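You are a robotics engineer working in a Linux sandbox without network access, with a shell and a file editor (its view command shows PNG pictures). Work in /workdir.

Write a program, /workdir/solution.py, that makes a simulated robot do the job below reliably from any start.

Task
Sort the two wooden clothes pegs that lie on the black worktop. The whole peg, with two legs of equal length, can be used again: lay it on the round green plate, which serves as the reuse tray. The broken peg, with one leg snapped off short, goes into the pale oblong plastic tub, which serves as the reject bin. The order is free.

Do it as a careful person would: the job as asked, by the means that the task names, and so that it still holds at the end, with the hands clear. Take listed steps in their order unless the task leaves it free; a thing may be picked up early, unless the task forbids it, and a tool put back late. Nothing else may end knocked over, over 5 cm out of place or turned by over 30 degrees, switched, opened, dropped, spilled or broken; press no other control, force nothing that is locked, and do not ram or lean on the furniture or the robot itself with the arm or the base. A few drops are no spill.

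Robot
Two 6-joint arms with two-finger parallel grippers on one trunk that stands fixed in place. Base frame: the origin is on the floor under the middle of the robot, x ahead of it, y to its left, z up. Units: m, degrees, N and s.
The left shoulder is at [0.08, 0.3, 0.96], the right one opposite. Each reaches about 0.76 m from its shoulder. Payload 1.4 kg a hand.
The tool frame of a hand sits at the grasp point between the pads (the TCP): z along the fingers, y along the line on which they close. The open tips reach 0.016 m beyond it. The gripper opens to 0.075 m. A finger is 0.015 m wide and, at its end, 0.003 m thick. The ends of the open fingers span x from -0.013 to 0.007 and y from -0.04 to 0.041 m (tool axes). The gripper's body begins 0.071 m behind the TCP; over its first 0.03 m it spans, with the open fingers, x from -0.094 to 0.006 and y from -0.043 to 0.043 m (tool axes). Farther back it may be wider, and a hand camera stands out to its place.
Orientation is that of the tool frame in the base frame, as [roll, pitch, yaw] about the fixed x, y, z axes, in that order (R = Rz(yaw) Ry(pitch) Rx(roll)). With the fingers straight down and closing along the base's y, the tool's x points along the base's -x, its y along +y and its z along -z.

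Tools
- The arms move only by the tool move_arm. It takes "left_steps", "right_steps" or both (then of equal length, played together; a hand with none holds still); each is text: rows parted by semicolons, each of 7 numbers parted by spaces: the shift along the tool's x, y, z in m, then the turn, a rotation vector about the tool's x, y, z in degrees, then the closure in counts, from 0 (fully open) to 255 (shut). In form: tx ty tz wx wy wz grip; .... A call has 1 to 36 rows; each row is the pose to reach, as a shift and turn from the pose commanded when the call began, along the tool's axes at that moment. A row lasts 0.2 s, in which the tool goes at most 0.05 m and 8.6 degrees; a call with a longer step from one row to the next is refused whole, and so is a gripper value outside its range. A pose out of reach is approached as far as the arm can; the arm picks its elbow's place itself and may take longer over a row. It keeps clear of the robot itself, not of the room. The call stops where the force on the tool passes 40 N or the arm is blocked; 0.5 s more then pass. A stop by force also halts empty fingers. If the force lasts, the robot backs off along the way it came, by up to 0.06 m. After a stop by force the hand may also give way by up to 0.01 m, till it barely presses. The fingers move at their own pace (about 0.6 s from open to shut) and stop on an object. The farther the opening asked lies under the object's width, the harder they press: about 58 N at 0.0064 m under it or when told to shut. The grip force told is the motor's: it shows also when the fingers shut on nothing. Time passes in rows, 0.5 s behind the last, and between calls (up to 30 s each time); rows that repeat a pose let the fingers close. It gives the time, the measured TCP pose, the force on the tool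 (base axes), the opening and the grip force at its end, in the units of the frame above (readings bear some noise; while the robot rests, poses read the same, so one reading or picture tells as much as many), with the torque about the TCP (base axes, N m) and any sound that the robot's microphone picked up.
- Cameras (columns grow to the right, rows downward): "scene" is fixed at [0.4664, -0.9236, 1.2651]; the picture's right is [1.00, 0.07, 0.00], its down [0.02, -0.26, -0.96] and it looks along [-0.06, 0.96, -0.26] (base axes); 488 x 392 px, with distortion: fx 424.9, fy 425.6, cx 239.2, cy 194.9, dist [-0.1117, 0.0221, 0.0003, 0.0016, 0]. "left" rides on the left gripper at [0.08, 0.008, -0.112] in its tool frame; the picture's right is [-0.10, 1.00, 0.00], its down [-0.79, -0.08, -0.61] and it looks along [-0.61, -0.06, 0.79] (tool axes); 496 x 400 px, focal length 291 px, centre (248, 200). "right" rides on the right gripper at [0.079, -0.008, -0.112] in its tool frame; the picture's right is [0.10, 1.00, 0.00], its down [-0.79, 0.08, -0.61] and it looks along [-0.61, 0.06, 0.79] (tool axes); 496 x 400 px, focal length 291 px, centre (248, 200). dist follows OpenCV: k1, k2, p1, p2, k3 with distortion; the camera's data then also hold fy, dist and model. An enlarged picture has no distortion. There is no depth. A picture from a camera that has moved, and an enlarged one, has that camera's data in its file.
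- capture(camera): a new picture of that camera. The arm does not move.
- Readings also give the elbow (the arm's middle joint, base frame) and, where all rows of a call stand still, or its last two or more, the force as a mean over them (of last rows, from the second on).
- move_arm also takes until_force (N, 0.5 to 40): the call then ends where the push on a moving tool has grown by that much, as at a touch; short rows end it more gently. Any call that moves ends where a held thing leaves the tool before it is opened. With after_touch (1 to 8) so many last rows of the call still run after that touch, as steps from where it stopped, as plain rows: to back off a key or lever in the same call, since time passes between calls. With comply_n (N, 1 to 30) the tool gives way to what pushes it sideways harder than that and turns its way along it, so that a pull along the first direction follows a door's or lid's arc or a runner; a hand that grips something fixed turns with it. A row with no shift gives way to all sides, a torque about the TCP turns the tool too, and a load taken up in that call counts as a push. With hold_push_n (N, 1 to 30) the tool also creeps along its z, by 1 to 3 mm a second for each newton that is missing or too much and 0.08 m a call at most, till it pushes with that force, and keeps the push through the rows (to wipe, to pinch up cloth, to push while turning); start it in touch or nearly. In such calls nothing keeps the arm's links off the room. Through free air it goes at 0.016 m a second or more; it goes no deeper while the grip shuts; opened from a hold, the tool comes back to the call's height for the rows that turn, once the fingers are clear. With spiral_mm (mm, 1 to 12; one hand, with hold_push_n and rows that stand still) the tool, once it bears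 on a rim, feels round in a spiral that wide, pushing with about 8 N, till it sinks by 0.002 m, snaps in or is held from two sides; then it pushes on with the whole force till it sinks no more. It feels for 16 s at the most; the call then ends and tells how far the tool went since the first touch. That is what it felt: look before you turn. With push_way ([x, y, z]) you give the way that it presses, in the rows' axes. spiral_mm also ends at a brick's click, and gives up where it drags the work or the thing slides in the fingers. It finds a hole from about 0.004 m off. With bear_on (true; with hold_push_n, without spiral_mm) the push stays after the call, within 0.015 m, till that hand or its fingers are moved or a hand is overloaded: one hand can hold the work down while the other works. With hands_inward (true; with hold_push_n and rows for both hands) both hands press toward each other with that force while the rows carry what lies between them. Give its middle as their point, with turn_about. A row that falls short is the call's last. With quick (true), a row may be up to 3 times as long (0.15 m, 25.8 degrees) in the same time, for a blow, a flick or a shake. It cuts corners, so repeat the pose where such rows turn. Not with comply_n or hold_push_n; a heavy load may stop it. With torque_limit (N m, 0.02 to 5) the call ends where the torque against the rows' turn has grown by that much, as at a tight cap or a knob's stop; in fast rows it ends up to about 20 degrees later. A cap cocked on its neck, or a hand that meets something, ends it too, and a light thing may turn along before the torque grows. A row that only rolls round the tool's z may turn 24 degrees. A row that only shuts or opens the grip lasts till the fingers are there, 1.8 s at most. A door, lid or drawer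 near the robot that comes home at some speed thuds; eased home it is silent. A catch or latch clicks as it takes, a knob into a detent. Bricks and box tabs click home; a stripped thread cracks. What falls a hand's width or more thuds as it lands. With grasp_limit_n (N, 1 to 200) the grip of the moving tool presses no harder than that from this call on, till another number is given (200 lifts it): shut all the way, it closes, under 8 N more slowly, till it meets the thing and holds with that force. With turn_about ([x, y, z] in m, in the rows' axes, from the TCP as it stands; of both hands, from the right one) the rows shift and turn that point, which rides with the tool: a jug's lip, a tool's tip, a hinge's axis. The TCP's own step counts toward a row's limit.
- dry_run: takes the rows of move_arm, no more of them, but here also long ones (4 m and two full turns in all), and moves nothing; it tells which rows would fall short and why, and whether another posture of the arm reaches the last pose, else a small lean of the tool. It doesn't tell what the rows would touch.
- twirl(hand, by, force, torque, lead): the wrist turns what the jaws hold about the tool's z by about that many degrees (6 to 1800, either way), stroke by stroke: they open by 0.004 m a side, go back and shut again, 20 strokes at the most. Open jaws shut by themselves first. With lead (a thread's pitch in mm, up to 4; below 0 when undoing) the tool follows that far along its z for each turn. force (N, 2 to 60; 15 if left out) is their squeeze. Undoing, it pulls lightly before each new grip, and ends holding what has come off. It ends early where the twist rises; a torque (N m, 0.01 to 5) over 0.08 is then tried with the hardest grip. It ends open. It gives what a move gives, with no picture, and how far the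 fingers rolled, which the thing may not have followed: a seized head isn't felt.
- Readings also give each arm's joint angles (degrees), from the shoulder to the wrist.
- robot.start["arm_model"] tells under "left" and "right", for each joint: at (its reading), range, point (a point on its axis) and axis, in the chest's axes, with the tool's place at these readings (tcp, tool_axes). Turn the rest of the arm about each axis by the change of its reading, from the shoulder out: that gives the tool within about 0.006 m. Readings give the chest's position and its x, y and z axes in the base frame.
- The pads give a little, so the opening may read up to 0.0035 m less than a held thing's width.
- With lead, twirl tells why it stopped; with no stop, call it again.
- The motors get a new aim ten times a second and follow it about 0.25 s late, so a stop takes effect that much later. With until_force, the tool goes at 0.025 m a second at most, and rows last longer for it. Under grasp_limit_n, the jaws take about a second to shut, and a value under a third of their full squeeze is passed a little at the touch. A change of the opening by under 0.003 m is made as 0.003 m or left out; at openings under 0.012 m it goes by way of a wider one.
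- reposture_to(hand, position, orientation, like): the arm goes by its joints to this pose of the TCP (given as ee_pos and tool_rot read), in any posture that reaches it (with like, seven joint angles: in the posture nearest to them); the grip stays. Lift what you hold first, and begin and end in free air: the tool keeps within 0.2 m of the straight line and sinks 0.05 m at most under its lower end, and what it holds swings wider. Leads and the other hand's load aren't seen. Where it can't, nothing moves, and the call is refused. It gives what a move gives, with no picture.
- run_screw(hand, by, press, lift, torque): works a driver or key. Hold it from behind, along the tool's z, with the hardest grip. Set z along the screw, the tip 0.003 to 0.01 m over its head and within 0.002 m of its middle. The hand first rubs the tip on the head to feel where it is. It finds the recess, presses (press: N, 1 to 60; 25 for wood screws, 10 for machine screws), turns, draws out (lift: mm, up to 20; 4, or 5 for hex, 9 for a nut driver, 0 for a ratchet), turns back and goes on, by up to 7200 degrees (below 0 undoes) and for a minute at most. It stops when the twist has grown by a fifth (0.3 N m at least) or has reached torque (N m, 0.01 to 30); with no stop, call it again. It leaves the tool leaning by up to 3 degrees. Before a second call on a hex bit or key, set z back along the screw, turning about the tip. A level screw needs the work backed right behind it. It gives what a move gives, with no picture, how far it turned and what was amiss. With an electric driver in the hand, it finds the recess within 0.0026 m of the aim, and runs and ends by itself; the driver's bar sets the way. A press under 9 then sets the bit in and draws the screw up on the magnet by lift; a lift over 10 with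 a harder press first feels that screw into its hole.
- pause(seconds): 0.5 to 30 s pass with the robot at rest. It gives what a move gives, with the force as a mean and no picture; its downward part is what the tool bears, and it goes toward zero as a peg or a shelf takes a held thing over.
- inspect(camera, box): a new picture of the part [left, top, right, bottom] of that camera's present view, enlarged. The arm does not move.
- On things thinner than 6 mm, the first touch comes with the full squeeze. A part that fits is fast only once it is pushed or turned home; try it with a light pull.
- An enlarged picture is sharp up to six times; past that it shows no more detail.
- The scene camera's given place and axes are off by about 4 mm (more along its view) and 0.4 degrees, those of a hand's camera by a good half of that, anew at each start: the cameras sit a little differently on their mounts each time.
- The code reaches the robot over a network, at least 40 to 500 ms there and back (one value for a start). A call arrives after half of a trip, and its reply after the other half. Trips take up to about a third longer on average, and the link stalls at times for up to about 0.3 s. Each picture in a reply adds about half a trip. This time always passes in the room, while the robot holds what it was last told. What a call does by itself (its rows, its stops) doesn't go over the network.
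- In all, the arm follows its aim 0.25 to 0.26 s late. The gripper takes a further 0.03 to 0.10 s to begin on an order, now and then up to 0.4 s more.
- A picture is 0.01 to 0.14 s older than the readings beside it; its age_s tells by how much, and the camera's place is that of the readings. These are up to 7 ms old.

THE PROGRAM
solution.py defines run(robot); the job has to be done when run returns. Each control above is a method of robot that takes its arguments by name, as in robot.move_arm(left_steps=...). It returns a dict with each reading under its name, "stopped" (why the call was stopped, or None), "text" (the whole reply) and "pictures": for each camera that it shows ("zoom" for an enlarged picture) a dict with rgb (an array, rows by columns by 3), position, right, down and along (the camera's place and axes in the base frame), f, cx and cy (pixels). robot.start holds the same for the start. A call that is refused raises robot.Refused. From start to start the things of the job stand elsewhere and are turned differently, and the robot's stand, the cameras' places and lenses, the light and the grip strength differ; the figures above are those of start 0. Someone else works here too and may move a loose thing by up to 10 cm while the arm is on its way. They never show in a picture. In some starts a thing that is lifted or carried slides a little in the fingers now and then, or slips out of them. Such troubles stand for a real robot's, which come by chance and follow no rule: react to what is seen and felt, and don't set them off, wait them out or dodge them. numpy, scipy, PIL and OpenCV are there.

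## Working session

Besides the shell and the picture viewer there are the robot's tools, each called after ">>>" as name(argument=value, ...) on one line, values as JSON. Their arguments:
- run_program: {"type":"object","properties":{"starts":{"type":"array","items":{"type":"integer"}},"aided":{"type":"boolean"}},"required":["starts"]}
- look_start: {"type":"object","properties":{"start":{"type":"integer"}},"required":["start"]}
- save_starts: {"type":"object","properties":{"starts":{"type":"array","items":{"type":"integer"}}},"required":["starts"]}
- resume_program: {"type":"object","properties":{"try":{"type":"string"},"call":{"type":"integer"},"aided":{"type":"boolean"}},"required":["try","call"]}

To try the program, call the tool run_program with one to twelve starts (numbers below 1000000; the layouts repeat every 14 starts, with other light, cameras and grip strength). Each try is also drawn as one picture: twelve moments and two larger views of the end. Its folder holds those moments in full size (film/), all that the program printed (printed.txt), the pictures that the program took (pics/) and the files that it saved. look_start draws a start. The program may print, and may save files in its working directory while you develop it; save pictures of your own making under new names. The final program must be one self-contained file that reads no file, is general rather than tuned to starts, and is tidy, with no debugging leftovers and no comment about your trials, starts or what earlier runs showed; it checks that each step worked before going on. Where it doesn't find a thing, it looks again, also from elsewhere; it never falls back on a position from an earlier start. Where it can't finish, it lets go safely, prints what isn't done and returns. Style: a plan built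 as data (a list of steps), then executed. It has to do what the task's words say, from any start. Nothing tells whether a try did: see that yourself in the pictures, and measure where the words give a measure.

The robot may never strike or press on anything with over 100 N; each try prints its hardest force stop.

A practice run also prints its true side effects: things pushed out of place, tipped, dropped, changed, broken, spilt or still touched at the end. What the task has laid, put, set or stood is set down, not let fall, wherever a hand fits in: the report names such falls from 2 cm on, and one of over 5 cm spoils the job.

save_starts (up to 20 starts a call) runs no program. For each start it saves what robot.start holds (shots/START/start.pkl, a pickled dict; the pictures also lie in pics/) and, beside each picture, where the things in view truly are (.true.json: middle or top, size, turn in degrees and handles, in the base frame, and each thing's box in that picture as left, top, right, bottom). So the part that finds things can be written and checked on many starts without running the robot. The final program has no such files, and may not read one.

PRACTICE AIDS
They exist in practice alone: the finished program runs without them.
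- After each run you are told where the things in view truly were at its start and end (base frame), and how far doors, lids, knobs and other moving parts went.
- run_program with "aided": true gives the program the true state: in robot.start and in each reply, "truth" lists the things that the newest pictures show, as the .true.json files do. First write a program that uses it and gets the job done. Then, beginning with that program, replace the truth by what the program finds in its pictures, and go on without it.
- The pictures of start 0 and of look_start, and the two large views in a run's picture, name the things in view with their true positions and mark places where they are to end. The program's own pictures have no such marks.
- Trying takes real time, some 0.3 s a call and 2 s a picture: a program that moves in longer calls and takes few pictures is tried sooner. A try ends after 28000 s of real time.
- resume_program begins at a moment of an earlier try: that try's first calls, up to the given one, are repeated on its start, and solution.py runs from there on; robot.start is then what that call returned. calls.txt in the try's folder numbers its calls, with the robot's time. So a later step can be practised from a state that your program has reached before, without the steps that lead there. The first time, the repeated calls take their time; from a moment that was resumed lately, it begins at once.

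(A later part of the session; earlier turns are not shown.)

```bash
cd /workdir && cat parts/4_job.py; cat dev/wrapper.py dev/build.sh dev/sheet.py
```

```text
# ---------------------------------------------------------------- the job

DESTINATIONS = {"whole": "plate", "broken": "tub"}
MAX_SETBACKS = 7  # for each peg

# Where the left hand looks from: fingertips, heading and pitch. The right one mirrors it.
REST = ((0.25, 0.31, 1.11), -3, 27)
LOOKOUTS = [((0.26, 0.16, 1.11), -15, 27), REST, ((0.31, 0.20, 1.03), -20, 8), ((0.26, 0.42, 1.09), 12, 24),
            ((0.42, 0.10, 1.05), -20, 24), ((0.44, 0.32, 1.05), -10, 24), ((0.33, 0.36, 1.03), 10, 8)]


class Job:
    """The steps that a plan is made of. Each checks its result and raises Setback if it is bad."""

    def __init__(self, robot):
        chains = {side: Chain(robot.start, side) for side in SIDES}
        self.world = World(chains)
        self.arms = [Arm(robot, side, chains[side], self.world) for side in SIDES]
        self.arm = self.arms[0]  # the one at work
        self.source = None  # the way down to where the held peg was taken
        self.way = None  # the way down that the working hand is on
        self.sorted = {}  # sort -> name of the peg that has been seen in its vessel

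    # ---- helpers

    def go_to_lookout(self, arm, lookout):
        (x, y, z), heading, pitch = lookout
        sign = SIDES[arm.side]
        arm.grip = 0.0
        arm.travel(arm.posture(np.array([x, sign * y, z]), np.radians(sign * heading), np.radians(pitch)))

    def rest(self, arm):
        if np.linalg.norm(arm.pose()[0] - np.multiply(REST[0], [1, SIDES[arm.side], 1])) > 0.04:
            self.go_to_lookout(arm, REST)

    def search(self, names):
        """Look from one place after another, with the free hands, till all are seen afresh."""
        missing = set(names)
        side = np.mean([self.world[name][1] for name in names])
        arms = sorted((arm for arm in self.arms if not arm.held), key=lambda arm: -SIDES[arm.side] * side)
        crowded = len(arms) < len(self.arms)
        for lookouts in ([REST, LOOKOUTS[0]], LOOKOUTS[2:4] if crowded else LOOKOUTS[2:]):
            for arm in arms:
                for lookout in lookouts:
                    if missing:
                        self.go_to_lookout(arm, lookout)
                        missing -= set(arm.look())
                self.rest(arm)
        for name in missing:
            self.world.forget(name)
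        return not missing

    def has_moved(self, name, pose, limit):
        now = self.world[name]
        return np.linalg.norm(now[:2] - pose[:2]) > limit or (
            name != "plate" and abs(wrap(now[2] - pose[2], np.pi)) > np.radians(12))

    def come_up(self):
        if self.way:
            self.arm.slide(self.way.above)
            self.way = None

    def let_go(self):
        self.arm.held = self.arm.load = None
        self.arm.set_grip(RELEASE_OPENING)
        self.come_up()

    # ---- steps

    def survey(self):
        """Raise the hands, and look over the worktop with each."""
        for arm in self.arms:
            height = arm.pose()[0][2]
            if height < WORKTOP + 0.08:
                arm.slide(arm.aim, np.array([-0.015, 0, WORKTOP + 0.08 - height]), pace=0.7)
        for arm in self.arms:
            for lookout in (LOOKOUTS[0], REST):
                self.go_to_lookout(arm, lookout)
                arm.look()

    def find(self, sort):
        """Make sure that the peg and its vessel are known."""
        missing = {*PEGS, *VESSELS} - self.world.known - set(self.sorted.values())
        if missing:
            self.search(missing)
        for name in (self.peg(sort), DESTINATIONS[sort]):
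            if name not in self.world.known:
                raise Setback(f"the {name if name in VESSELS else sort + ' peg'} was not found")

    def peg(self, sort):
        return self.world.peg(sort)

    def pick(self, sort):
        """Take the peg with the arm that best reaches both it and its vessel."""
        peg, vessel = self.peg(sort), DESTINATIONS[sort]
        costs = {}
        for arm in self.arms:
            grasp = arm.plan_grasp(peg, vessel)
            laying = grasp and arm.plan_laying(vessel, arm.peg_in_fingers(grasp.down))
            if laying:
                costs[arm] = grasp.cost + laying.cost
        if not costs:
            self.search([peg, vessel])
            raise Setback(f"no arm reaches both the {sort} peg and the {vessel}")
        arm = self.arm = min(costs, key=costs.get)
        for other in self.arms:
            if other is not arm:
                self.rest(other)

        grasp = self.hover(sort, peg, vessel)
        pose, self.way = self.world[peg], grasp
        shift = arm.lower(grasp, 0.014)
        if peg not in arm.look() and not self.world.holder(pose) or self.has_moved(peg, pose, 0.008):
            raise Setback(f"the {sort} peg is not between the fingers")
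        if arm.touch(grasp, shift) > 0.009:
            raise Setback("the fingers came down on something")
        arm.set_grip(0.0, grasp_limit_n=GRIP_FORCE)
        if not HELD_OPENING[0] < arm.opening < HELD_OPENING[1]:
            arm.set_grip(grasp.opening)
            raise Setback(f"the fingers did not close on the {sort} peg")
        arm.held, arm.load = peg, arm.peg_in_fingers(arm.joints, self.world[peg])
        self.source = grasp
        if self.world.holder(pose) != "tub":
            self.way = Approach(arm.solve(arm.pose(grasp.down)[0] + 0.025 * UP, arm.pose([grasp.down])[1],
                                          grasp.down)[0], grasp.down, grasp.opening, grasp.cost)
        self.come_up()

    def hover(self, sort, peg, vessel):
        """Bring the open fingers over the peg, following it if it has been moved."""
        arm = self.arm
        for _ in range(4):
            pose, grasp = self.world[peg], arm.plan_grasp(peg, vessel)
            if not grasp:
                raise Setback(f"the {sort} peg is out of reach")
            arm.grip = grasp.opening
            arm.travel(grasp.above)
            if peg not in arm.look():
                self.search([peg])
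                raise Setback(f"the {sort} peg is not where it was seen")
            if self.peg(sort) != peg:
                raise Setback(f"seen from close by, this is not the {sort} peg")
            refined = arm.plan_grasp(peg, vessel)
            if refined and not self.has_moved(peg, pose, 0.012) and np.abs(refined.above - grasp.above).max() < 0.3:
                arm.grip = refined.opening
                return refined
        raise Setback(f"the {sort} peg does not stay in one place")

    def carry(self, sort):
        """Bring the peg to just short of its vessel, from where all of that is in view."""
        arm, vessel = self.arm, DESTINATIONS[sort]
        for _ in range(5):
            pose, laying = self.world[vessel], arm.plan_laying(vessel, arm.load)
            if not laying:
                raise Setback(f"the {vessel} is out of reach")
            tip, frame = arm.pose(laying.above)
            back = frame[:, 0] * [1, 1, 0] / np.linalg.norm(frame[:2, 0])
            arm.travel(arm.solve(tip + 0.055 * back, frame[None], laying.above)[0])
            if vessel not in arm.look():
                if not self.search([vessel]):
                    raise Setback(f"the {vessel} was not found")
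            elif not self.has_moved(vessel, pose, 0.025):
                return
        raise Setback(f"the {vessel} could not be seen from close by")

    def lay(self, sort):
        """Set the peg down on the vessel's floor, and let go."""
        arm, vessel = self.arm, DESTINATIONS[sort]
        for _ in range(4):
            pose, laying = self.world[vessel], arm.plan_laying(vessel, arm.load)
            if not laying:
                raise Setback(f"the {vessel} is out of reach")
            arm.travel(laying.above)
            if vessel in arm.look() and not self.has_moved(vessel, pose, 0.012):
                self.way = arm.plan_laying(vessel, arm.load) or laying
                if np.abs(self.way.above - laying.above).max() > 0.15:
                    arm.travel(self.way.above)
                height = arm.touch(self.way, arm.lower(self.way, 0.012))
                if height < 0.015 and vessel in arm.look() and not self.has_moved(vessel, pose, 0.018):
                    self.let_go()
                    return
                self.come_up()
            self.carry(sort)
        raise Setback(f"the {sort} peg could not be set down in the {vessel}")

    def confirm(self, sort):
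        """See that the peg lies in its vessel."""
        arm, peg, vessel = self.arm, self.peg(sort), DESTINATIONS[sort]
        arm.grip = 0.06
        arm.slide(arm.aim, 0.015 * UP)
        if (peg in arm.look() or self.search([peg])) and self.world.holder(self.world[peg]) == vessel:
            self.sorted[sort] = peg
        else:
            raise Setback(f"the {sort} peg was not seen in the {vessel}")

    def recover(self, sort):
        """After a setback: put a held peg back, get the hand clear and look for the peg again."""
        arm = self.arm
        self.come_up()
        if arm.held:
            arm.travel(self.source.above)
            self.way = self.source
            arm.touch(self.source, arm.lower(self.source, 0.012))
            self.let_go()
        self.search([self.peg(sort)])

    def withdraw(self):
        """Take both hands away from the things."""
        self.come_up()
        for arm in self.arms:
            self.rest(arm)


def sorting_steps(sort):
    return [(action, sort) for action in ("find", "pick", "carry", "lay", "confirm")]


def run(robot):
    job = Job(robot)
    plan = [("survey",), *sorting_steps("whole"), *sorting_steps("broken"), ("withdraw",)]
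    setbacks = dict.fromkeys(DESTINATIONS, 0)
    while plan:
        action, *subject = plan.pop(0)
        try:
            getattr(job, action)(*subject)
        except (Setback, robot.Refused) as trouble:
            print(f"{action}: {trouble}")
            for sort in subject:
                setbacks[sort] += 1
                rest = [step for step in plan if sort not in step]
                again = [("recover", sort)] * (setbacks[sort] <= MAX_SETBACKS + 1)
                plan = again + sorting_steps(sort) * (setbacks[sort] <= MAX_SETBACKS) + rest
    for sort, vessel in DESTINATIONS.items():
        print(f"The {sort} peg is in the {vessel}." if sort in job.sorted
              else f"Not done: the {sort} peg is not known to be in the {vessel}.")


# ===== development logging (not part of the final program) =====
import pickle as _pk, traceback as _tb
_run = run
class _Spy:
    def __init__(s, r): s.r=r; s.log=[r.start]; s.start=r.start; s.Refused=r.Refused; s.t=0
    def __getattr__(s, n):
        def call(**k):
            rep=getattr(s.r,n)(**k); s.t=rep.get('time',s.t)
            s.log.append({**rep,'call':n,'args':k}); return rep
        return call
def run(robot):
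    spy=_Spy(robot); notes=[]
    def note(*a): notes.append('%3d %5.1f '%(len(spy.log)-1,spy.t)+' '.join(str(x) for x in a))
    def wrapm(cls,name,after):
        f=getattr(cls,name)
        def g(self,*a,**k):
            try: r=f(self,*a,**k)
            except Exception as e: note('!!',name,repr(e)); raise
            after(self,r,*a,**k); return r
        setattr(cls,name,g)
    def looked(arm,seen,*a,**k):
        spy.log[-1].update(side=arm.side,joints=arm.joints,opening=arm.opening,load=arm.load,held=arm.held,world=_before[0],tag=str(len(spy.log)-1))
        note('look',arm.side[0],np.round(arm.pose()[0],3),*['%s(%.3f,%.3f,%.0f|%.0f %.0f %.0f s%.0f%s)'%(n[:2],*arm.world[n][:2],np.degrees(arm.world[n][2]),f.visible*100,f.agreeing*100,f.match*100,f.strain,' b%.2f'%f.broken if n in PEGS else '') for n,f in seen.items()])
    _before=[None]; _look=Arm.look
    def look(arm,*a,**k):
        _before[0]=_pk.dumps({k:v for k,v in arm.world.__dict__.items()}); return _look(arm,*a,**k)
    Arm.look=look
    wrapm(Arm,'look',looked)
    def touched(arm,h,ap,sh):
        t,f=arm.pose();note('touch h=%.1f'%(h*1000),'xy err',np.round((t-arm.pose(ap.down)[0])[:2]*1000,1),'pitch %.0f roll %.0f head %.0f'%(np.degrees(np.arctan2(-f[2,0],-f[2,2])),np.degrees(np.arcsin(f[2,1])),np.degrees(np.arctan2(-f[0,1],f[1,1]))),'cost %.1f'%ap.cost,'F',spy.log[-2].get(arm.side+'_ft_force'))
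    wrapm(Arm,'touch',touched)
    wrapm(Arm,'set_grip',lambda arm,r,o,**k:note('grip',o,'->',arm.opening))
    for n in ('survey','find','pick','carry','lay','confirm','recover','withdraw'):
        wrapm(Job,n,lambda j,r,*a,n=n:note('done',n,*a,j.arm.side))
    try: _run(spy)
    finally:
        _pk.dump(spy.log,open('log.pkl','wb')); open('notes.txt','w').write('\n'.join(notes)+'\n')
cd /workdir; cat parts/[1-4]_*.py > solution.py; [ "$1" = clean ] || cat dev/wrapper.py >> solution.py
import sys,pickle,cv2,numpy as np
def sheet(ims,cols,path,w=496,h=400):
    ims=[cv2.resize(i,(w,h),interpolation=cv2.INTER_AREA) if i.shape[:2]!=(h,w) else i for i in ims]
    while len(ims)%cols: ims.append(np.zeros_like(ims[0]))
    cv2.imwrite(path,np.vstack([np.hstack(ims[i:i+cols]) for i in range(0,len(ims),cols)]))
if __name__=='__main__':
    L=pickle.load(open(sys.argv[1]+'/log.pkl','rb'))
    ims=[]
    for r in L[1:]:
        for c,p in r.get('pictures',{}).items():
            im=p['rgb'][...,::-1].copy();cv2.putText(im,r['tag']+' '+r['side'],(5,20),0,.6,(0,255,255),2);ims.append(im)
    sheet(ims,4,'dev/v.png')
```

>>> run_program(starts=[0], aided=true)

```text
start 0: the program ran to its end; ended at 116 s after 65 calls; force stops 0; side effects: none; picture: runs/007_start0/film.png
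truly, at the start (base frame, m): wooden clothes peg middle [0.433, 0.091, 0.914], turned 162.0 degrees; side plate top [0.52, -0.061, 0.915], turned -90.0 degrees; broken clothes peg middle [0.43, -0.386, 0.915], turned -17.0 degrees; empty food tub middle [0.416, -0.242, 0.94], turned -102.0 degrees; hob front left knob middle [0.46, 0.4, 0.93], turned to 0.0 degrees (shut 0.0, open 160.0); double oven main temperature dial middle [0.35, 0.475, 0.798], turned to 0.0 degrees (shut 0.0, open 260.0); hob back left knob middle [0.577, 0.4, 0.93], turned to 0.0 degrees (shut 0.0, open 160.0); double oven main function dial middle [0.35, 0.575, 0.798], turned to 0.0 degrees (shut 0.0, open 180.0); hob back right knob middle [0.693, 0.4, 0.93], turned to 0.0 degrees (shut 0.0, open 160.0); side plate middle [0.52, -0.061, 0.921], turned -90.0 degrees
truly, at the end (base frame, m): wooden clothes peg middle [0.521, -0.064, 0.919], turned 142.0 degrees; side plate top [0.52, -0.061, 0.915], turned -90.0 degrees; broken clothes peg middle [0.41, -0.239, 0.919], turned 79.0 degrees; empty food tub middle [0.413, -0.241, 0.94], turned -102.0 degrees; hob front left knob middle [0.46, 0.4, 0.93], turned to 0.0 degrees (shut 0.0, open 160.0); hob back left knob middle [0.577, 0.4, 0.93], turned to 0.0 degrees (shut 0.0, open 160.0); side plate middle [0.52, -0.061, 0.921], turned -90.0 degrees
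truly, parts that move: hob front left knob turns from 0 (shut) to 160 (open) degrees: 0 at the start, 0 to 0 on the way, 0 at the end; double oven main temperature dial turns from 0 (shut) to 260 (open) degrees: 0 at the start, 0 to 0 on the way, 0 at the end; hob back left knob turns from 0 (shut) to 160 (open) degrees: 0 at the start, 0 to 0 on the way, 0 at the end; double oven main function dial turns from 0 (shut) to 180 (open) degrees: 0 at the start, 0 to 0 on the way, 0 at the end; hob back right knob turns from 0 (shut) to 160 (open) degrees: 0 at the start, 0 to 0 on the way, 0 at the end; pan top drawer slides from 0 (shut) to 445 (open) mm: 0 at the start, 0 to 0 on the way, 0 at the end; hob front right knob turns from 0 (shut) to 160 (open) degrees: 0 at the start, 0 to 0 on the way, 0 at the end; kettle lid turns from 0 (shut) to 82 (open) degrees: -0 at the start, -0 to -0 on the way, -0 at the end
The whole peg is in the plate.
The broken peg is in the tub.
```

```bash
cd /workdir && cat runs/007_start0/notes.txt; cat runs/007_start0/printed.txt | head; ls runs/007_start0
```

```text
  2   3.0 look l [0.259 0.159 1.111] pl(0.502,-0.068,3|93 100 94 s0) tu(0.395,-0.241,76|69 89 92 s2) fi(0.426,0.082,161|100 85 89 s0 b-0.04) se(0.591,-0.586,77|98 75 83 s0 b0.01)
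  4   6.4 look l [0.252 0.31  1.113] pl(0.508,-0.061,4|67 100 95 s0) fi(0.429,0.085,162|100 96 91 s0 b-0.04)
  6  11.1 look r [ 0.26  -0.161  1.106] pl(0.512,-0.062,3|79 100 97 s0) tu(0.411,-0.240,79|100 87 91 s4) fi(0.429,0.087,162|100 79 94 s0 b-0.04)
  8  14.4 look r [ 0.248 -0.311  1.111] pl(0.509,-0.066,-1|100 92 85 s2) tu(0.405,-0.244,78|100 76 91 s5) se(0.422,-0.383,342|100 99 93 s0 b0.09)
  8  14.4 done survey left
  8  14.4 done find whole left
 10  19.6 look l [0.411 0.09  0.962] pl(0.511,-0.065,-2|69 100 92 s1) fi(0.470,0.127,156|94 90 90 s1 b-0.12)
 12  22.3 look l [0.453 0.135 0.959] pl(0.511,-0.063,-5|62 100 92 s0) fi(0.482,0.141,157|95 67 85 s1 b-0.11)
 14  24.6 look l [0.465 0.148 0.957] pl(0.511,-0.061,-4|58 100 92 s0) fi(0.480,0.142,159|100 80 89 s1 b-0.18)
 17  28.4 look l [0.478 0.142 0.926] pl(0.512,-0.062,-23|48 72 86 s1) fi(0.478,0.143,159|100 100 86 s0 b-0.34)
 20  33.5 touch h=4.4 xy err [ 3.4 -2.2] pitch 31 roll -0 head -22 cost 0.0 F [1.4, -0.2, 7.9]
 21  35.9 grip 0.0 -> 0.012
 22  37.6 done pick whole left
 24  41.4 look l [ 0.478 -0.029  0.96 ] pl(0.513,-0.064,20|84 99 95 s3) tu(0.414,-0.258,76|50 82 86 s0)
 24  41.4 done carry whole left
 26  45.2 look l [ 0.519 -0.068  0.961] pl(0.514,-0.065,20|49 100 94 s0) tu(0.412,-0.259,75|27 75 87 s0)
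 31  52.7 touch h=3.4 xy err [ 1.1 -0.7] pitch 32 roll -0 head -39 cost 0.3 F [-6.4, 5.8, -0.3]
 32  52.7 look l [ 0.52  -0.07   0.921] pl(0.514,-0.065,16|54 98 87 s1)
 33  55.5 grip 0.027 -> 0.027
 34  57.4 done lay whole left
 36  58.9 look l [ 0.52  -0.068  0.965] pl(0.515,-0.066,14|47 100 91 s0) tu(0.412,-0.260,75|27 75 88 s0) fi(0.518,-0.070,142|100 89 79 s0 b-0.05)
 36  58.9 done confirm whole left
 36  58.9 done find broken left
 39  68.3 look r [ 0.42  -0.382  0.96 ] tu(0.412,-0.252,77|36 84 91 s0) se(0.432,-0.390,343|100 95 94 s0 b0.38)
 42  72.4 look r [ 0.432 -0.389  0.927] se(0.432,-0.389,343|100 94 93 s0 b0.48)
 46  78.6 touch h=-3.2 xy err [ 2.1 -0.1] pitch 15 roll 0 head -17 cost 0.0 F [3.4, 0.9, 8.7]
 47  81.1 grip 0.0 -> 0.0126
 48  82.8 done pick broken right
 51  91.7 look r [ 0.401 -0.305  0.993] pl(0.516,-0.062,20|37 94 90 s1) tu(0.413,-0.249,78|71 75 81 s1)
 51  91.7 done carry broken right
 53  94.5 look r [ 0.411 -0.247  0.995] pl(0.516,-0.065,24|50 98 84 s1) tu(0.414,-0.246,78|63 91 81 s0)
 59 104.3 touch h=-1.5 xy err [0.4 0.6] pitch 16 roll -0 head 78 cost 3.4 F [2.3, -0.2, 5.1]
 60 104.3 look r [ 0.415 -0.243  0.914] tu(0.414,-0.247,78|78 69 71 s1)
 61 106.4 grip 0.027 -> 0.0267
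 62 108.9 done lay broken right
 64 110.4 look r [ 0.414 -0.243  1.009] pl(0.516,-0.066,21|64 98 80 s1) tu(0.413,-0.246,78|61 96 80 s0) se(0.410,-0.239,80|100 89 80 s0 b0.54)
 64 110.4 done confirm broken right
 65 115.7 done withdraw right
The whole peg is in the plate.
The broken peg is in the tub.
calls.txt
film
film.png
log.pkl
notes.txt
pics
printed.txt
solution.py
```

View /workdir/runs/007_start0/film.png

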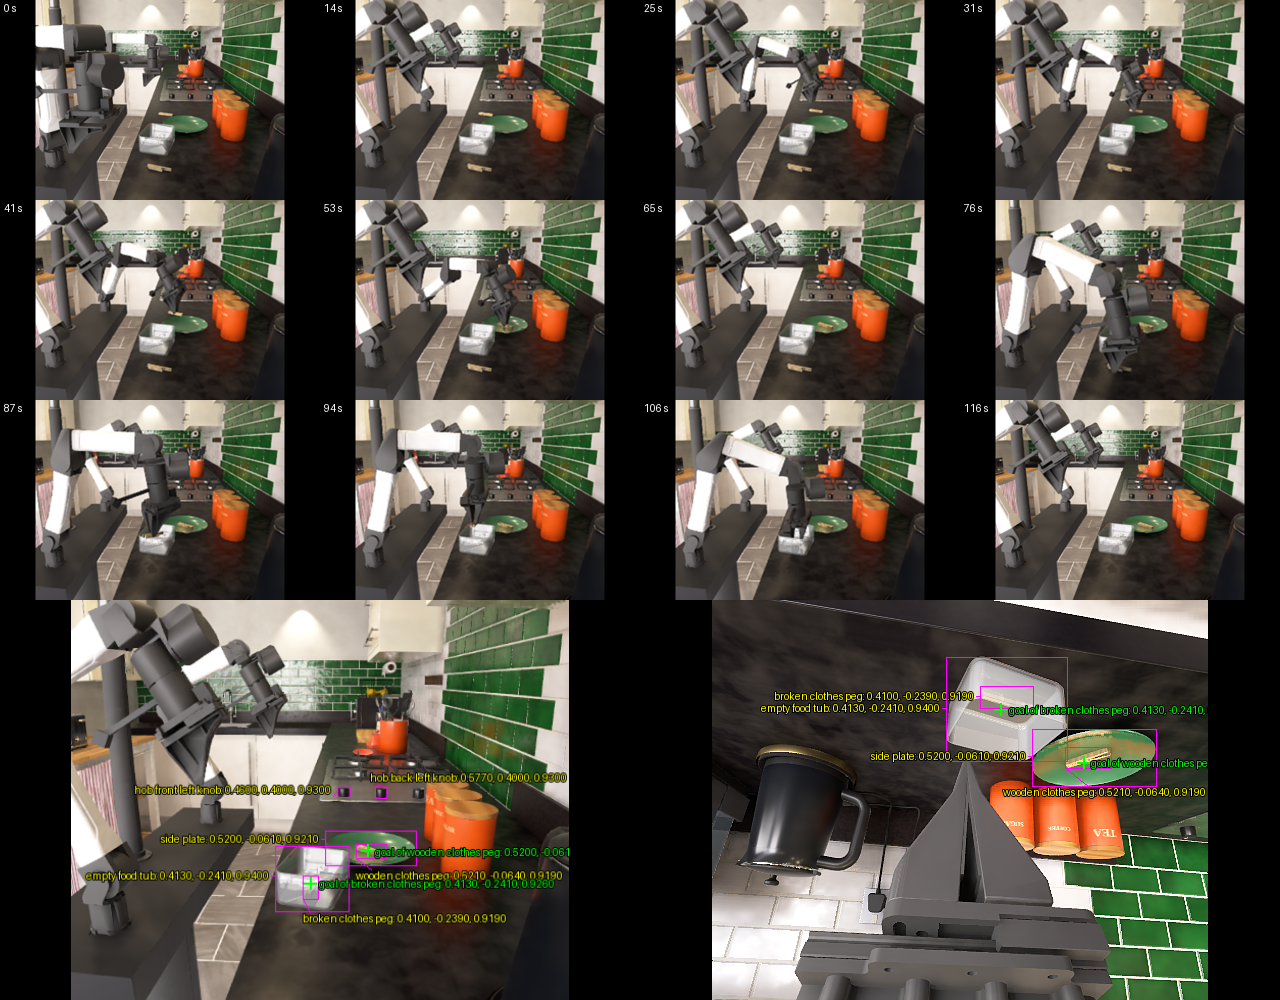

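```bash
cd /workdir && export OMP_NUM_THREADS=1 OPENBLAS_NUM_THREADS=1 && python dev/sheet.py runs/007_start0 && cat dev/offline.py && python - <<'E'
import pickle,numpy as np
L=pickle.load(open('runs/007_start0/log.pkl','rb'))
for i,r in enumerate(L):
    t=[x for x in r.get('truth',[]) if 'tub' in x['name']] if 'truth' in r else None
    if i>=47: print(i,r.get('call'),r.get('time'),r.get('right_ee_pos'),r.get('right_tool_rot'),r.get('right_ft_force'),[(x.get('middle')) for x in t] if t else None)
print(L[46]['text'])
E
```

```text
import sys,time,pickle;sys.path.insert(0,'/workdir/dev')
exec(open('/workdir/parts/1_geometry.py').read()+open('/workdir/parts/2_vision.py').read())
from sheet import sheet
NAMES={'side plate':'plate','empty food tub':'tub','wooden clothes peg':'whole','broken clothes peg':'broken'}
def draw(view,pic,seen,label):
    im=pic['rgb'][...,::-1].copy()
    im[cv2.morphologyEx(view.clear,cv2.MORPH_GRADIENT,np.ones((2,2),np.uint8))>0]=(255,160,0)
    for n,f in seen.items():
        for q in view.project(outline(view,f)[0],f.state[:6]): cv2.circle(im,(int(q[0]+.5),int(q[1]+.5)),1,(255,0,255),-1)
    cv2.putText(im,label,(5,20),0,.6,(0,255,255),2);return im
if __name__=='__main__':
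  ims=[]
  for run in sys.argv[1:]:
    L=pickle.load(open(run+'/log.pkl','rb'));ch={s:Chain(L[0],s) for s in SIDES};W=World(ch);T={};print(run)
    for r in L:
        for t in r.get('truth',[]):
            if t['name'] in NAMES and 'centre' in t: T[NAMES[t['name']]]=np.r_[t['centre'][:2],np.radians(t['yaw'])]
        if 'state' not in r: continue
        side=r['side'];st=r['state'];pic=list(r['pictures'].values())[0];t0=time.process_time()
        view,J=hand_view(pic,ch[side],np.radians(st[side+'_joint angles'])[ch[side].real],W[side],st[side+'_opening'])
        seen=W.observe(view,side,J);o=[]
        for n,f in seen.items():
            k=n if n in VESSELS else min(('whole','broken'),key=lambda k:np.linalg.norm(T[k][:2]-W[n][:2]))
            d=W[n]-T[k];o.append('%s%s(%.0f,%.0f,%s|%.0f %.0f %.0f s%.0f%s)'%(k[:2],'' if n in VESSELS else n[0],d[0]*1e3,d[1]*1e3,'' if n=='plate' else '%.0f'%np.degrees(wrap(d[2],np.pi)),f.visible*100,f.agreeing*100,f.match*100,f.strain,'' if n in VESSELS else ' b%.2f'%f.broken))
        print(side[0],r['tag'],'%.1fs'%(time.process_time()-t0),*o);ims.append(draw(view,pic,seen,r['tag']))
  pickle.dump(ims,open('/workdir/dev/ims.pkl','wb'));sheet(ims[:12],4,'/workdir/dev/v.png')
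47 move_arm 81.1 [0.4232, -0.3835, 0.9261] [-179.0, 15.3, 164.7] [0.4, -0.4, 4.5] [None]
48 move_arm 82.8 [0.4199, -0.3821, 0.9501] [-179.0, 13.9, 164.8] [-1.7, 0.3, -3.1] [None]
49 move_arm 87.4 [0.4088, -0.345, 1.0117] [-179.8, 10.7, -144.8] [4.8, -1.2, 2.5] [None]
50 move_arm 91.7 [0.3974, -0.3083, 1.0108] [179.7, 14.5, -101.7] [0.9, -0.1, -0.5] [None]
51 capture None None None None [None]
52 move_arm 94.5 [0.4086, -0.2505, 1.011] [180.0, 15.3, -100.1] [0.2, -1.1, -0.1] [None]
53 capture None None None None [None]
54 move_arm 96.8 [0.4118, -0.25, 0.9882] [-179.9, 15.3, -100.1] [2.9, 0.2, 2.1] [None]
55 move_arm 98.2 [0.4125, -0.2481, 0.9643] [-179.8, 15.3, -99.9] [3.5, -0.6, 1.7] [None]
56 move_arm 99.8 [0.4119, -0.2462, 0.9462] [-179.8, 15.4, -99.8] [1.9, -0.8, 1.9] [None]
57 move_arm 101.5 [0.4123, -0.2461, 0.9305] [179.9, 15.3, -99.9] [-0.9, -2.0, -0.4] [None]
58 move_arm 103.0 [0.4125, -0.2464, 0.93] [-179.7, 15.4, -99.8] [2.3, -0.2, 5.1] [None]
59 move_arm 104.3 [0.4125, -0.2463, 0.9301] [-179.6, 15.5, -99.8] [1.9, 0.0, 2.7] [None]
60 capture None None None None [None]
61 move_arm 106.4 [0.4149, -0.246, 0.9303] [-179.1, 15.6, -99.7] [1.4, -1.3, 3.2] [None]
62 move_arm 108.9 [0.412, -0.2477, 1.0113] [-179.9, 15.3, -100.0] [-3.9, -0.4, -2.8] [None]
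63 move_arm 110.4 [0.4115, -0.2473, 1.0254] [-179.6, 15.4, -99.9] [-3.4, -0.7, -3.0] [None]
64 capture None None None None [None]
65 move_arm 115.7 [0.2412, -0.3081, 1.1262] [-178.3, 30.0, -174.6] [1.2, 0.6, 2.8] [None]
time: 78.6
left_ee_pos: [0.2427, 0.3101, 1.1219]
left_tool_rot: [-179.1, 29.0, 177.2]
left_ft_force: [1.0, -2.3, -0.1]
left_wrist_torque: [0.01, -0.07, 0.06]
left_opening: 0.0
left_gripper_force: 1.1
left_joint angles: [-6.0, -25.3, 0.0, 91.2, 85.6, 84.8, -7.8]
left_elbow: [-0.0319, 0.2901, 1.199]
right_ee_pos: [0.4224, -0.3834, 0.9262]
right_tool_rot: [-179.1, 14.8, 164.7]
right_ft_force: [0.8, 0.0, 5.8]
right_wrist_torque: [-0.1, 0.08, 0.0]
right_opening: 0.0398
right_gripper_force: 0.1
right_joint angles: [-12.6, 18.7, 0.0, 94.3, 52.3, 91.6, 2.7]
right_elbow: [0.1621, -0.3229, 1.21]
right joints allow a turn about the tool's z of: [120.0, -120.0]
chest position: [-0.0001, 0.0, 0.96]
chest axes: [[1.0, 0.0, 0.0001], [0.0, 1.0, -0.0001], [-0.0001, 0.0001, 1.0]]
```

View /workdir/dev/v.png

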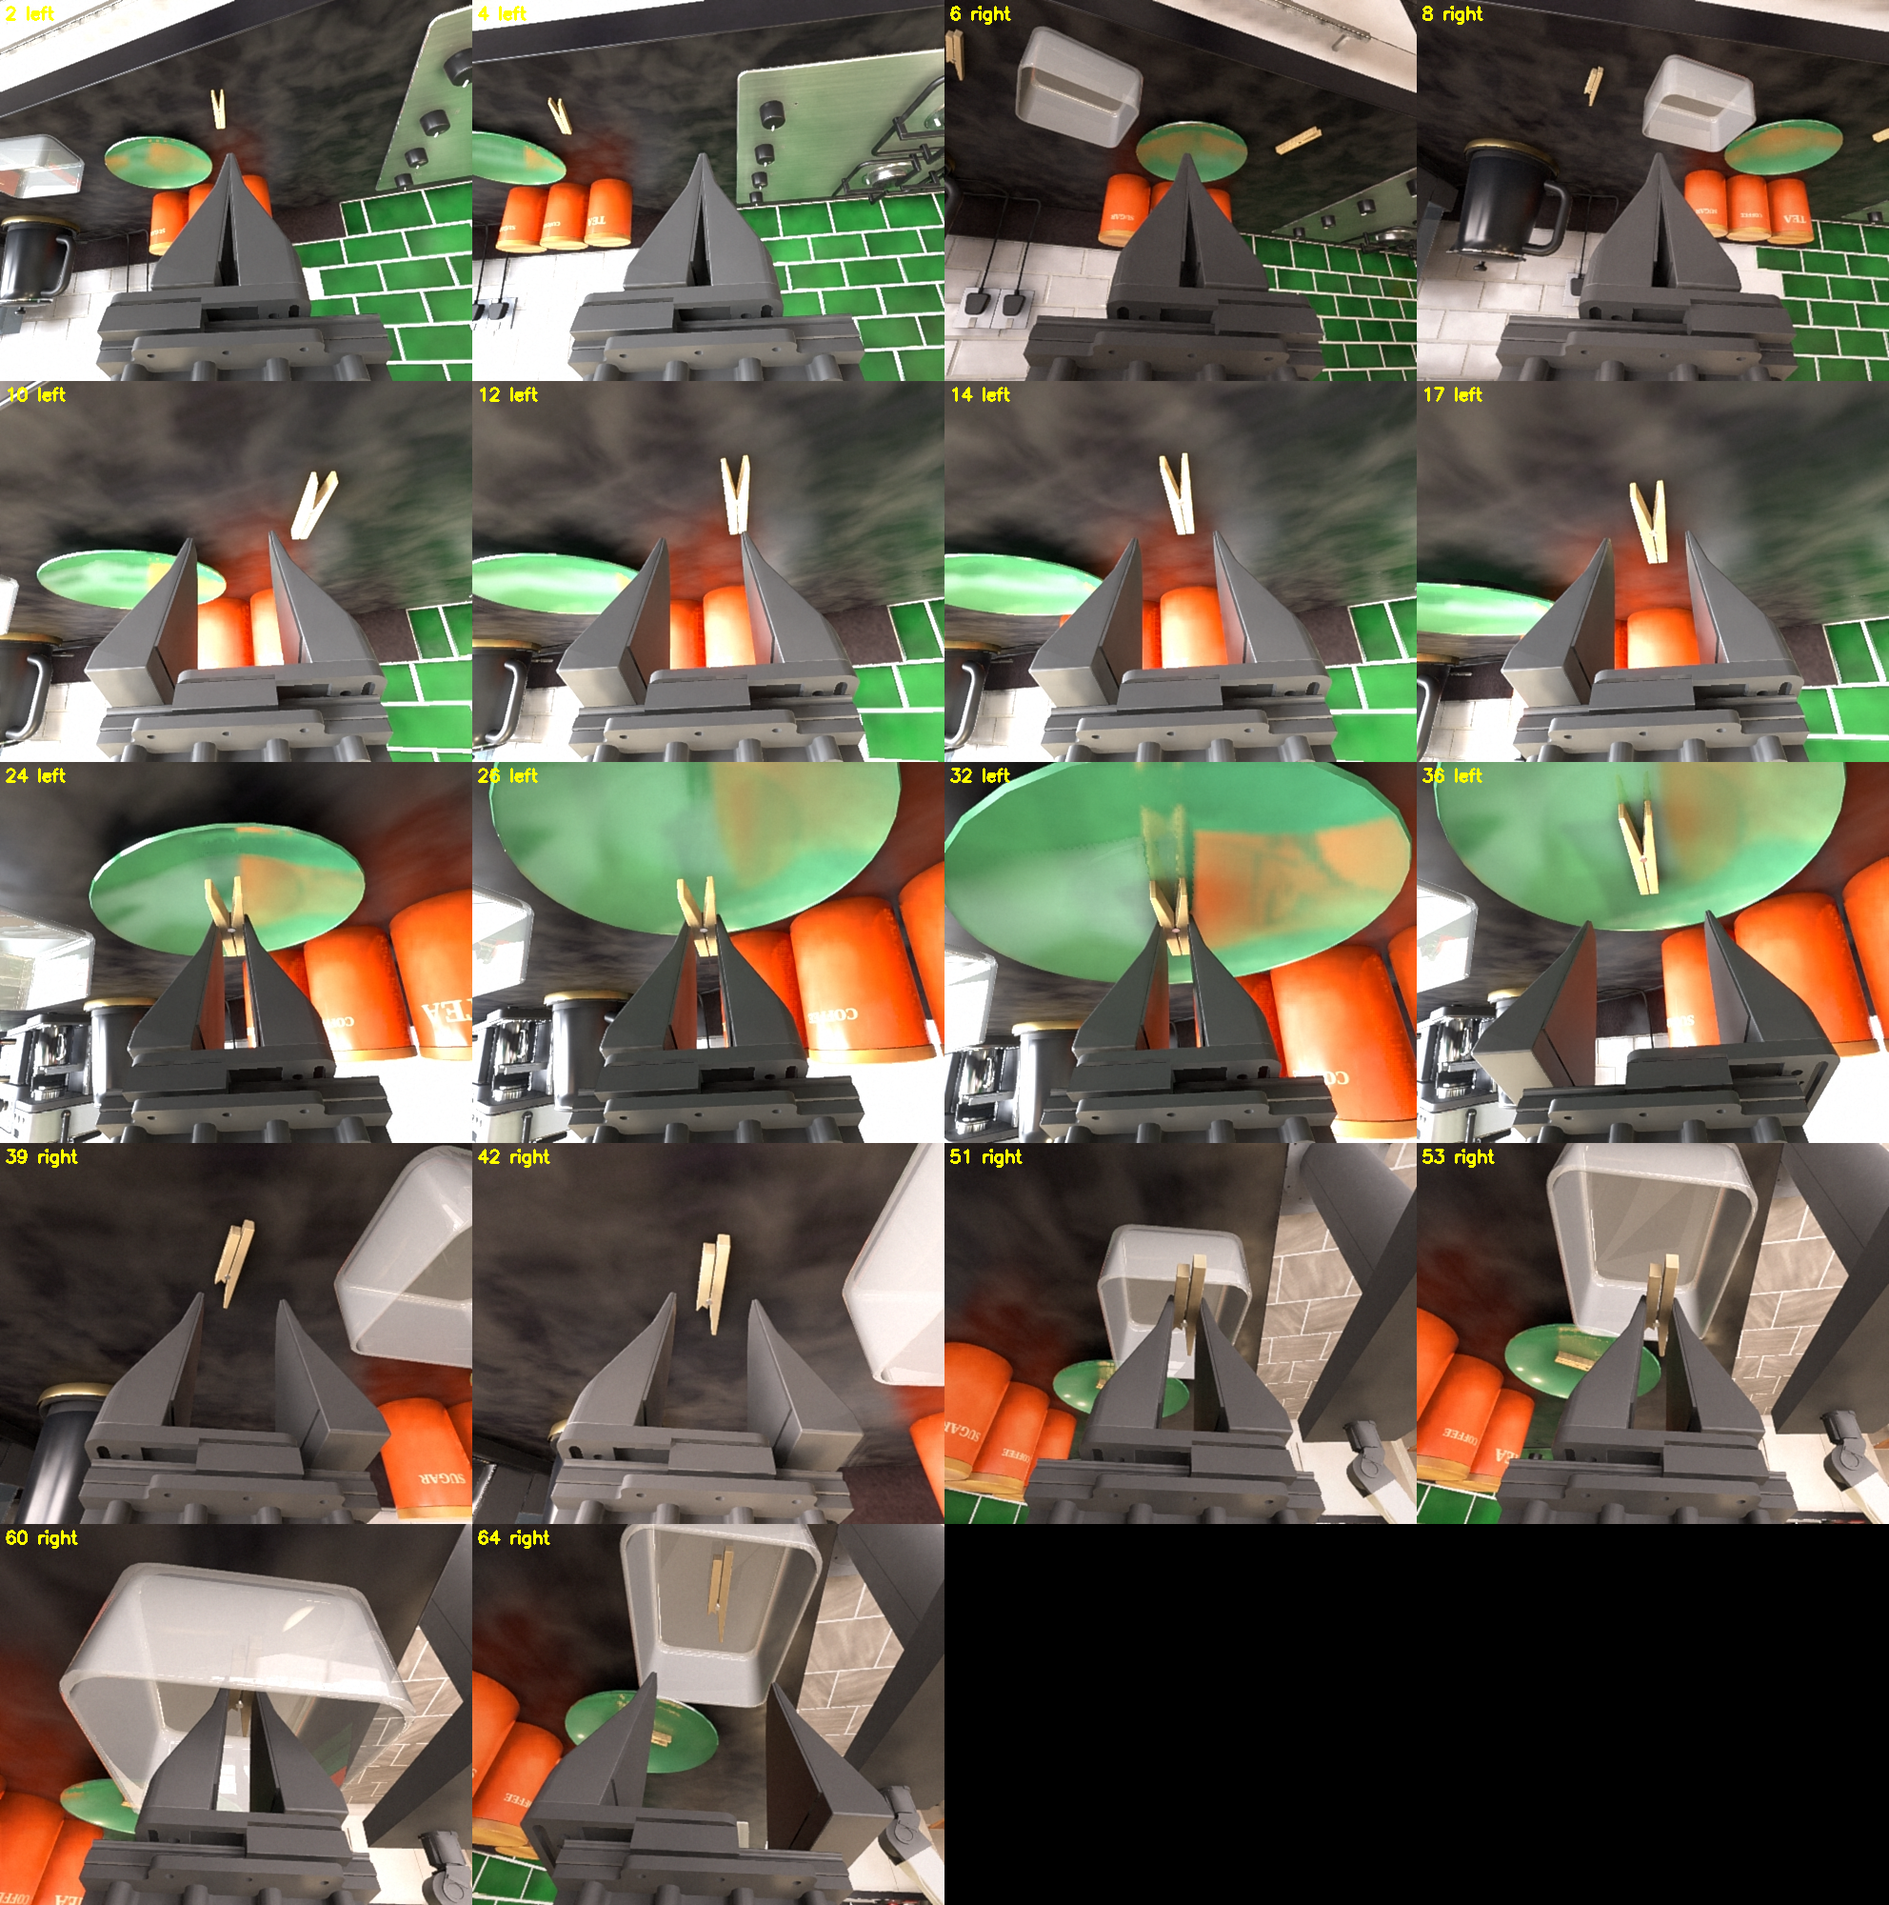

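```bash
cd /workdir && python - <<'E'
import pickle,numpy as np
L=pickle.load(open('runs/007_start0/log.pkl','rb'))
for i,r in enumerate(L):
    if r.get('call')=='capture' or i>56:
        print(i,[(x['name'][:6],x.get('centre'),x.get('yaw')) for x in r.get('truth',[]) if ('tub' in x['name'] or 'peg' in x['name']) and 'centre' in x])
E
```

```text
2 [('wooden', [0.433, 0.091, 0.914], 162.0), ('broken', [0.43, -0.386, 0.915], -17.0), ('empty ', [0.416, -0.242, 0.94], -102.0)]
4 [('wooden', [0.433, 0.091, 0.914], 162.0), ('broken', [0.43, -0.386, 0.915], -17.0), ('empty ', [0.416, -0.242, 0.94], -102.0)]
6 [('wooden', [0.433, 0.091, 0.914], 162.0), ('broken', [0.43, -0.386, 0.915], -17.0), ('empty ', [0.416, -0.242, 0.94], -102.0)]
8 [('wooden', [0.433, 0.091, 0.914], 162.0), ('broken', [0.43, -0.386, 0.915], -17.0), ('empty ', [0.416, -0.242, 0.94], -102.0)]
10 [('wooden', [0.473, 0.134, 0.915], 157.0), ('broken', [0.43, -0.386, 0.915], -17.0), ('empty ', [0.416, -0.242, 0.94], -102.0)]
12 [('wooden', [0.485, 0.148, 0.914], 159.0), ('broken', [0.43, -0.386, 0.915], -17.0), ('empty ', [0.416, -0.242, 0.94], -102.0)]
14 [('wooden', [0.485, 0.148, 0.914], 159.0), ('broken', [0.43, -0.386, 0.915], -17.0), ('empty ', [0.416, -0.242, 0.94], -102.0)]
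17 [('wooden', [0.485, 0.148, 0.914], 159.0), ('broken', [0.43, -0.386, 0.915], -17.0), ('empty ', [0.416, -0.242, 0.94], -102.0)]
24 [('wooden', [0.479, -0.023, 0.959], 142.0), ('broken', [0.43, -0.386, 0.915], -17.0), ('empty ', [0.416, -0.242, 0.94], -102.0)]
26 [('wooden', [0.52, -0.062, 0.96], 142.0), ('broken', [0.43, -0.386, 0.915], -17.0), ('empty ', [0.416, -0.242, 0.94], -102.0)]
32 [('wooden', [0.522, -0.064, 0.92], 142.0), ('broken', [0.43, -0.386, 0.915], -17.0), ('empty ', [0.416, -0.242, 0.94], -102.0)]
36 [('wooden', [0.521, -0.064, 0.919], 142.0), ('broken', [0.43, -0.386, 0.915], -17.0), ('empty ', [0.416, -0.242, 0.94], -102.0)]
39 [('wooden', [0.521, -0.064, 0.919], 142.0), ('broken', [0.43, -0.386, 0.915], -17.0), ('empty ', [0.416, -0.242, 0.94], -102.0)]
42 [('wooden', [0.521, -0.064, 0.919], 142.0), ('broken', [0.43, -0.386, 0.915], -17.0), ('empty ', [0.416, -0.242, 0.94], -102.0)]
51 [('wooden', [0.521, -0.064, 0.919], 142.0), ('broken', [0.397, -0.303, 0.999], 77.0), ('empty ', [0.416, -0.242, 0.94], -102.0)]
53 [('wooden', [0.521, -0.064, 0.919], 142.0), ('broken', [0.408, -0.245, 0.999], 79.0), ('empty ', [0.416, -0.242, 0.94], -102.0)]
57 [('wooden', [0.521, -0.064, 0.919], 142.0), ('broken', [0.412, -0.24, 0.919], 79.0), ('empty ', [0.416, -0.242, 0.94], -102.0)]
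58 [('wooden', [0.521, -0.064, 0.919], 142.0), ('broken', [0.412, -0.24, 0.919], 79.0), ('empty ', [0.416, -0.242, 0.94], -102.0)]
59 [('wooden', [0.521, -0.064, 0.919], 142.0), ('broken', [0.412, -0.24, 0.919], 79.0), ('empty ', [0.416, -0.242, 0.94], -102.0)]
60 [('wooden', [0.521, -0.064, 0.919], 142.0), ('broken', [0.412, -0.24, 0.919], 79.0), ('empty ', [0.416, -0.242, 0.94], -102.0)]
61 [('wooden', [0.521, -0.064, 0.919], 142.0), ('broken', [0.41, -0.239, 0.919], 79.0), ('empty ', [0.413, -0.241, 0.94], -102.0)]
62 [('wooden', [0.521, -0.064, 0.919], 142.0), ('broken', [0.41, -0.239, 0.919], 79.0), ('empty ', [0.413, -0.241, 0.94], -102.0)]
63 [('wooden', [0.521, -0.064, 0.919], 142.0), ('broken', [0.41, -0.239, 0.919], 79.0), ('empty ', [0.413, -0.241, 0.94], -102.0)]
64 [('wooden', [0.521, -0.064, 0.919], 142.0), ('broken', [0.41, -0.239, 0.919], 79.0), ('empty ', [0.413, -0.241, 0.94], -102.0)]
65 [('wooden', [0.521, -0.064, 0.919], 142.0), ('broken', [0.41, -0.239, 0.919], 79.0), ('empty ', [0.413, -0.241, 0.94], -102.0)]
```

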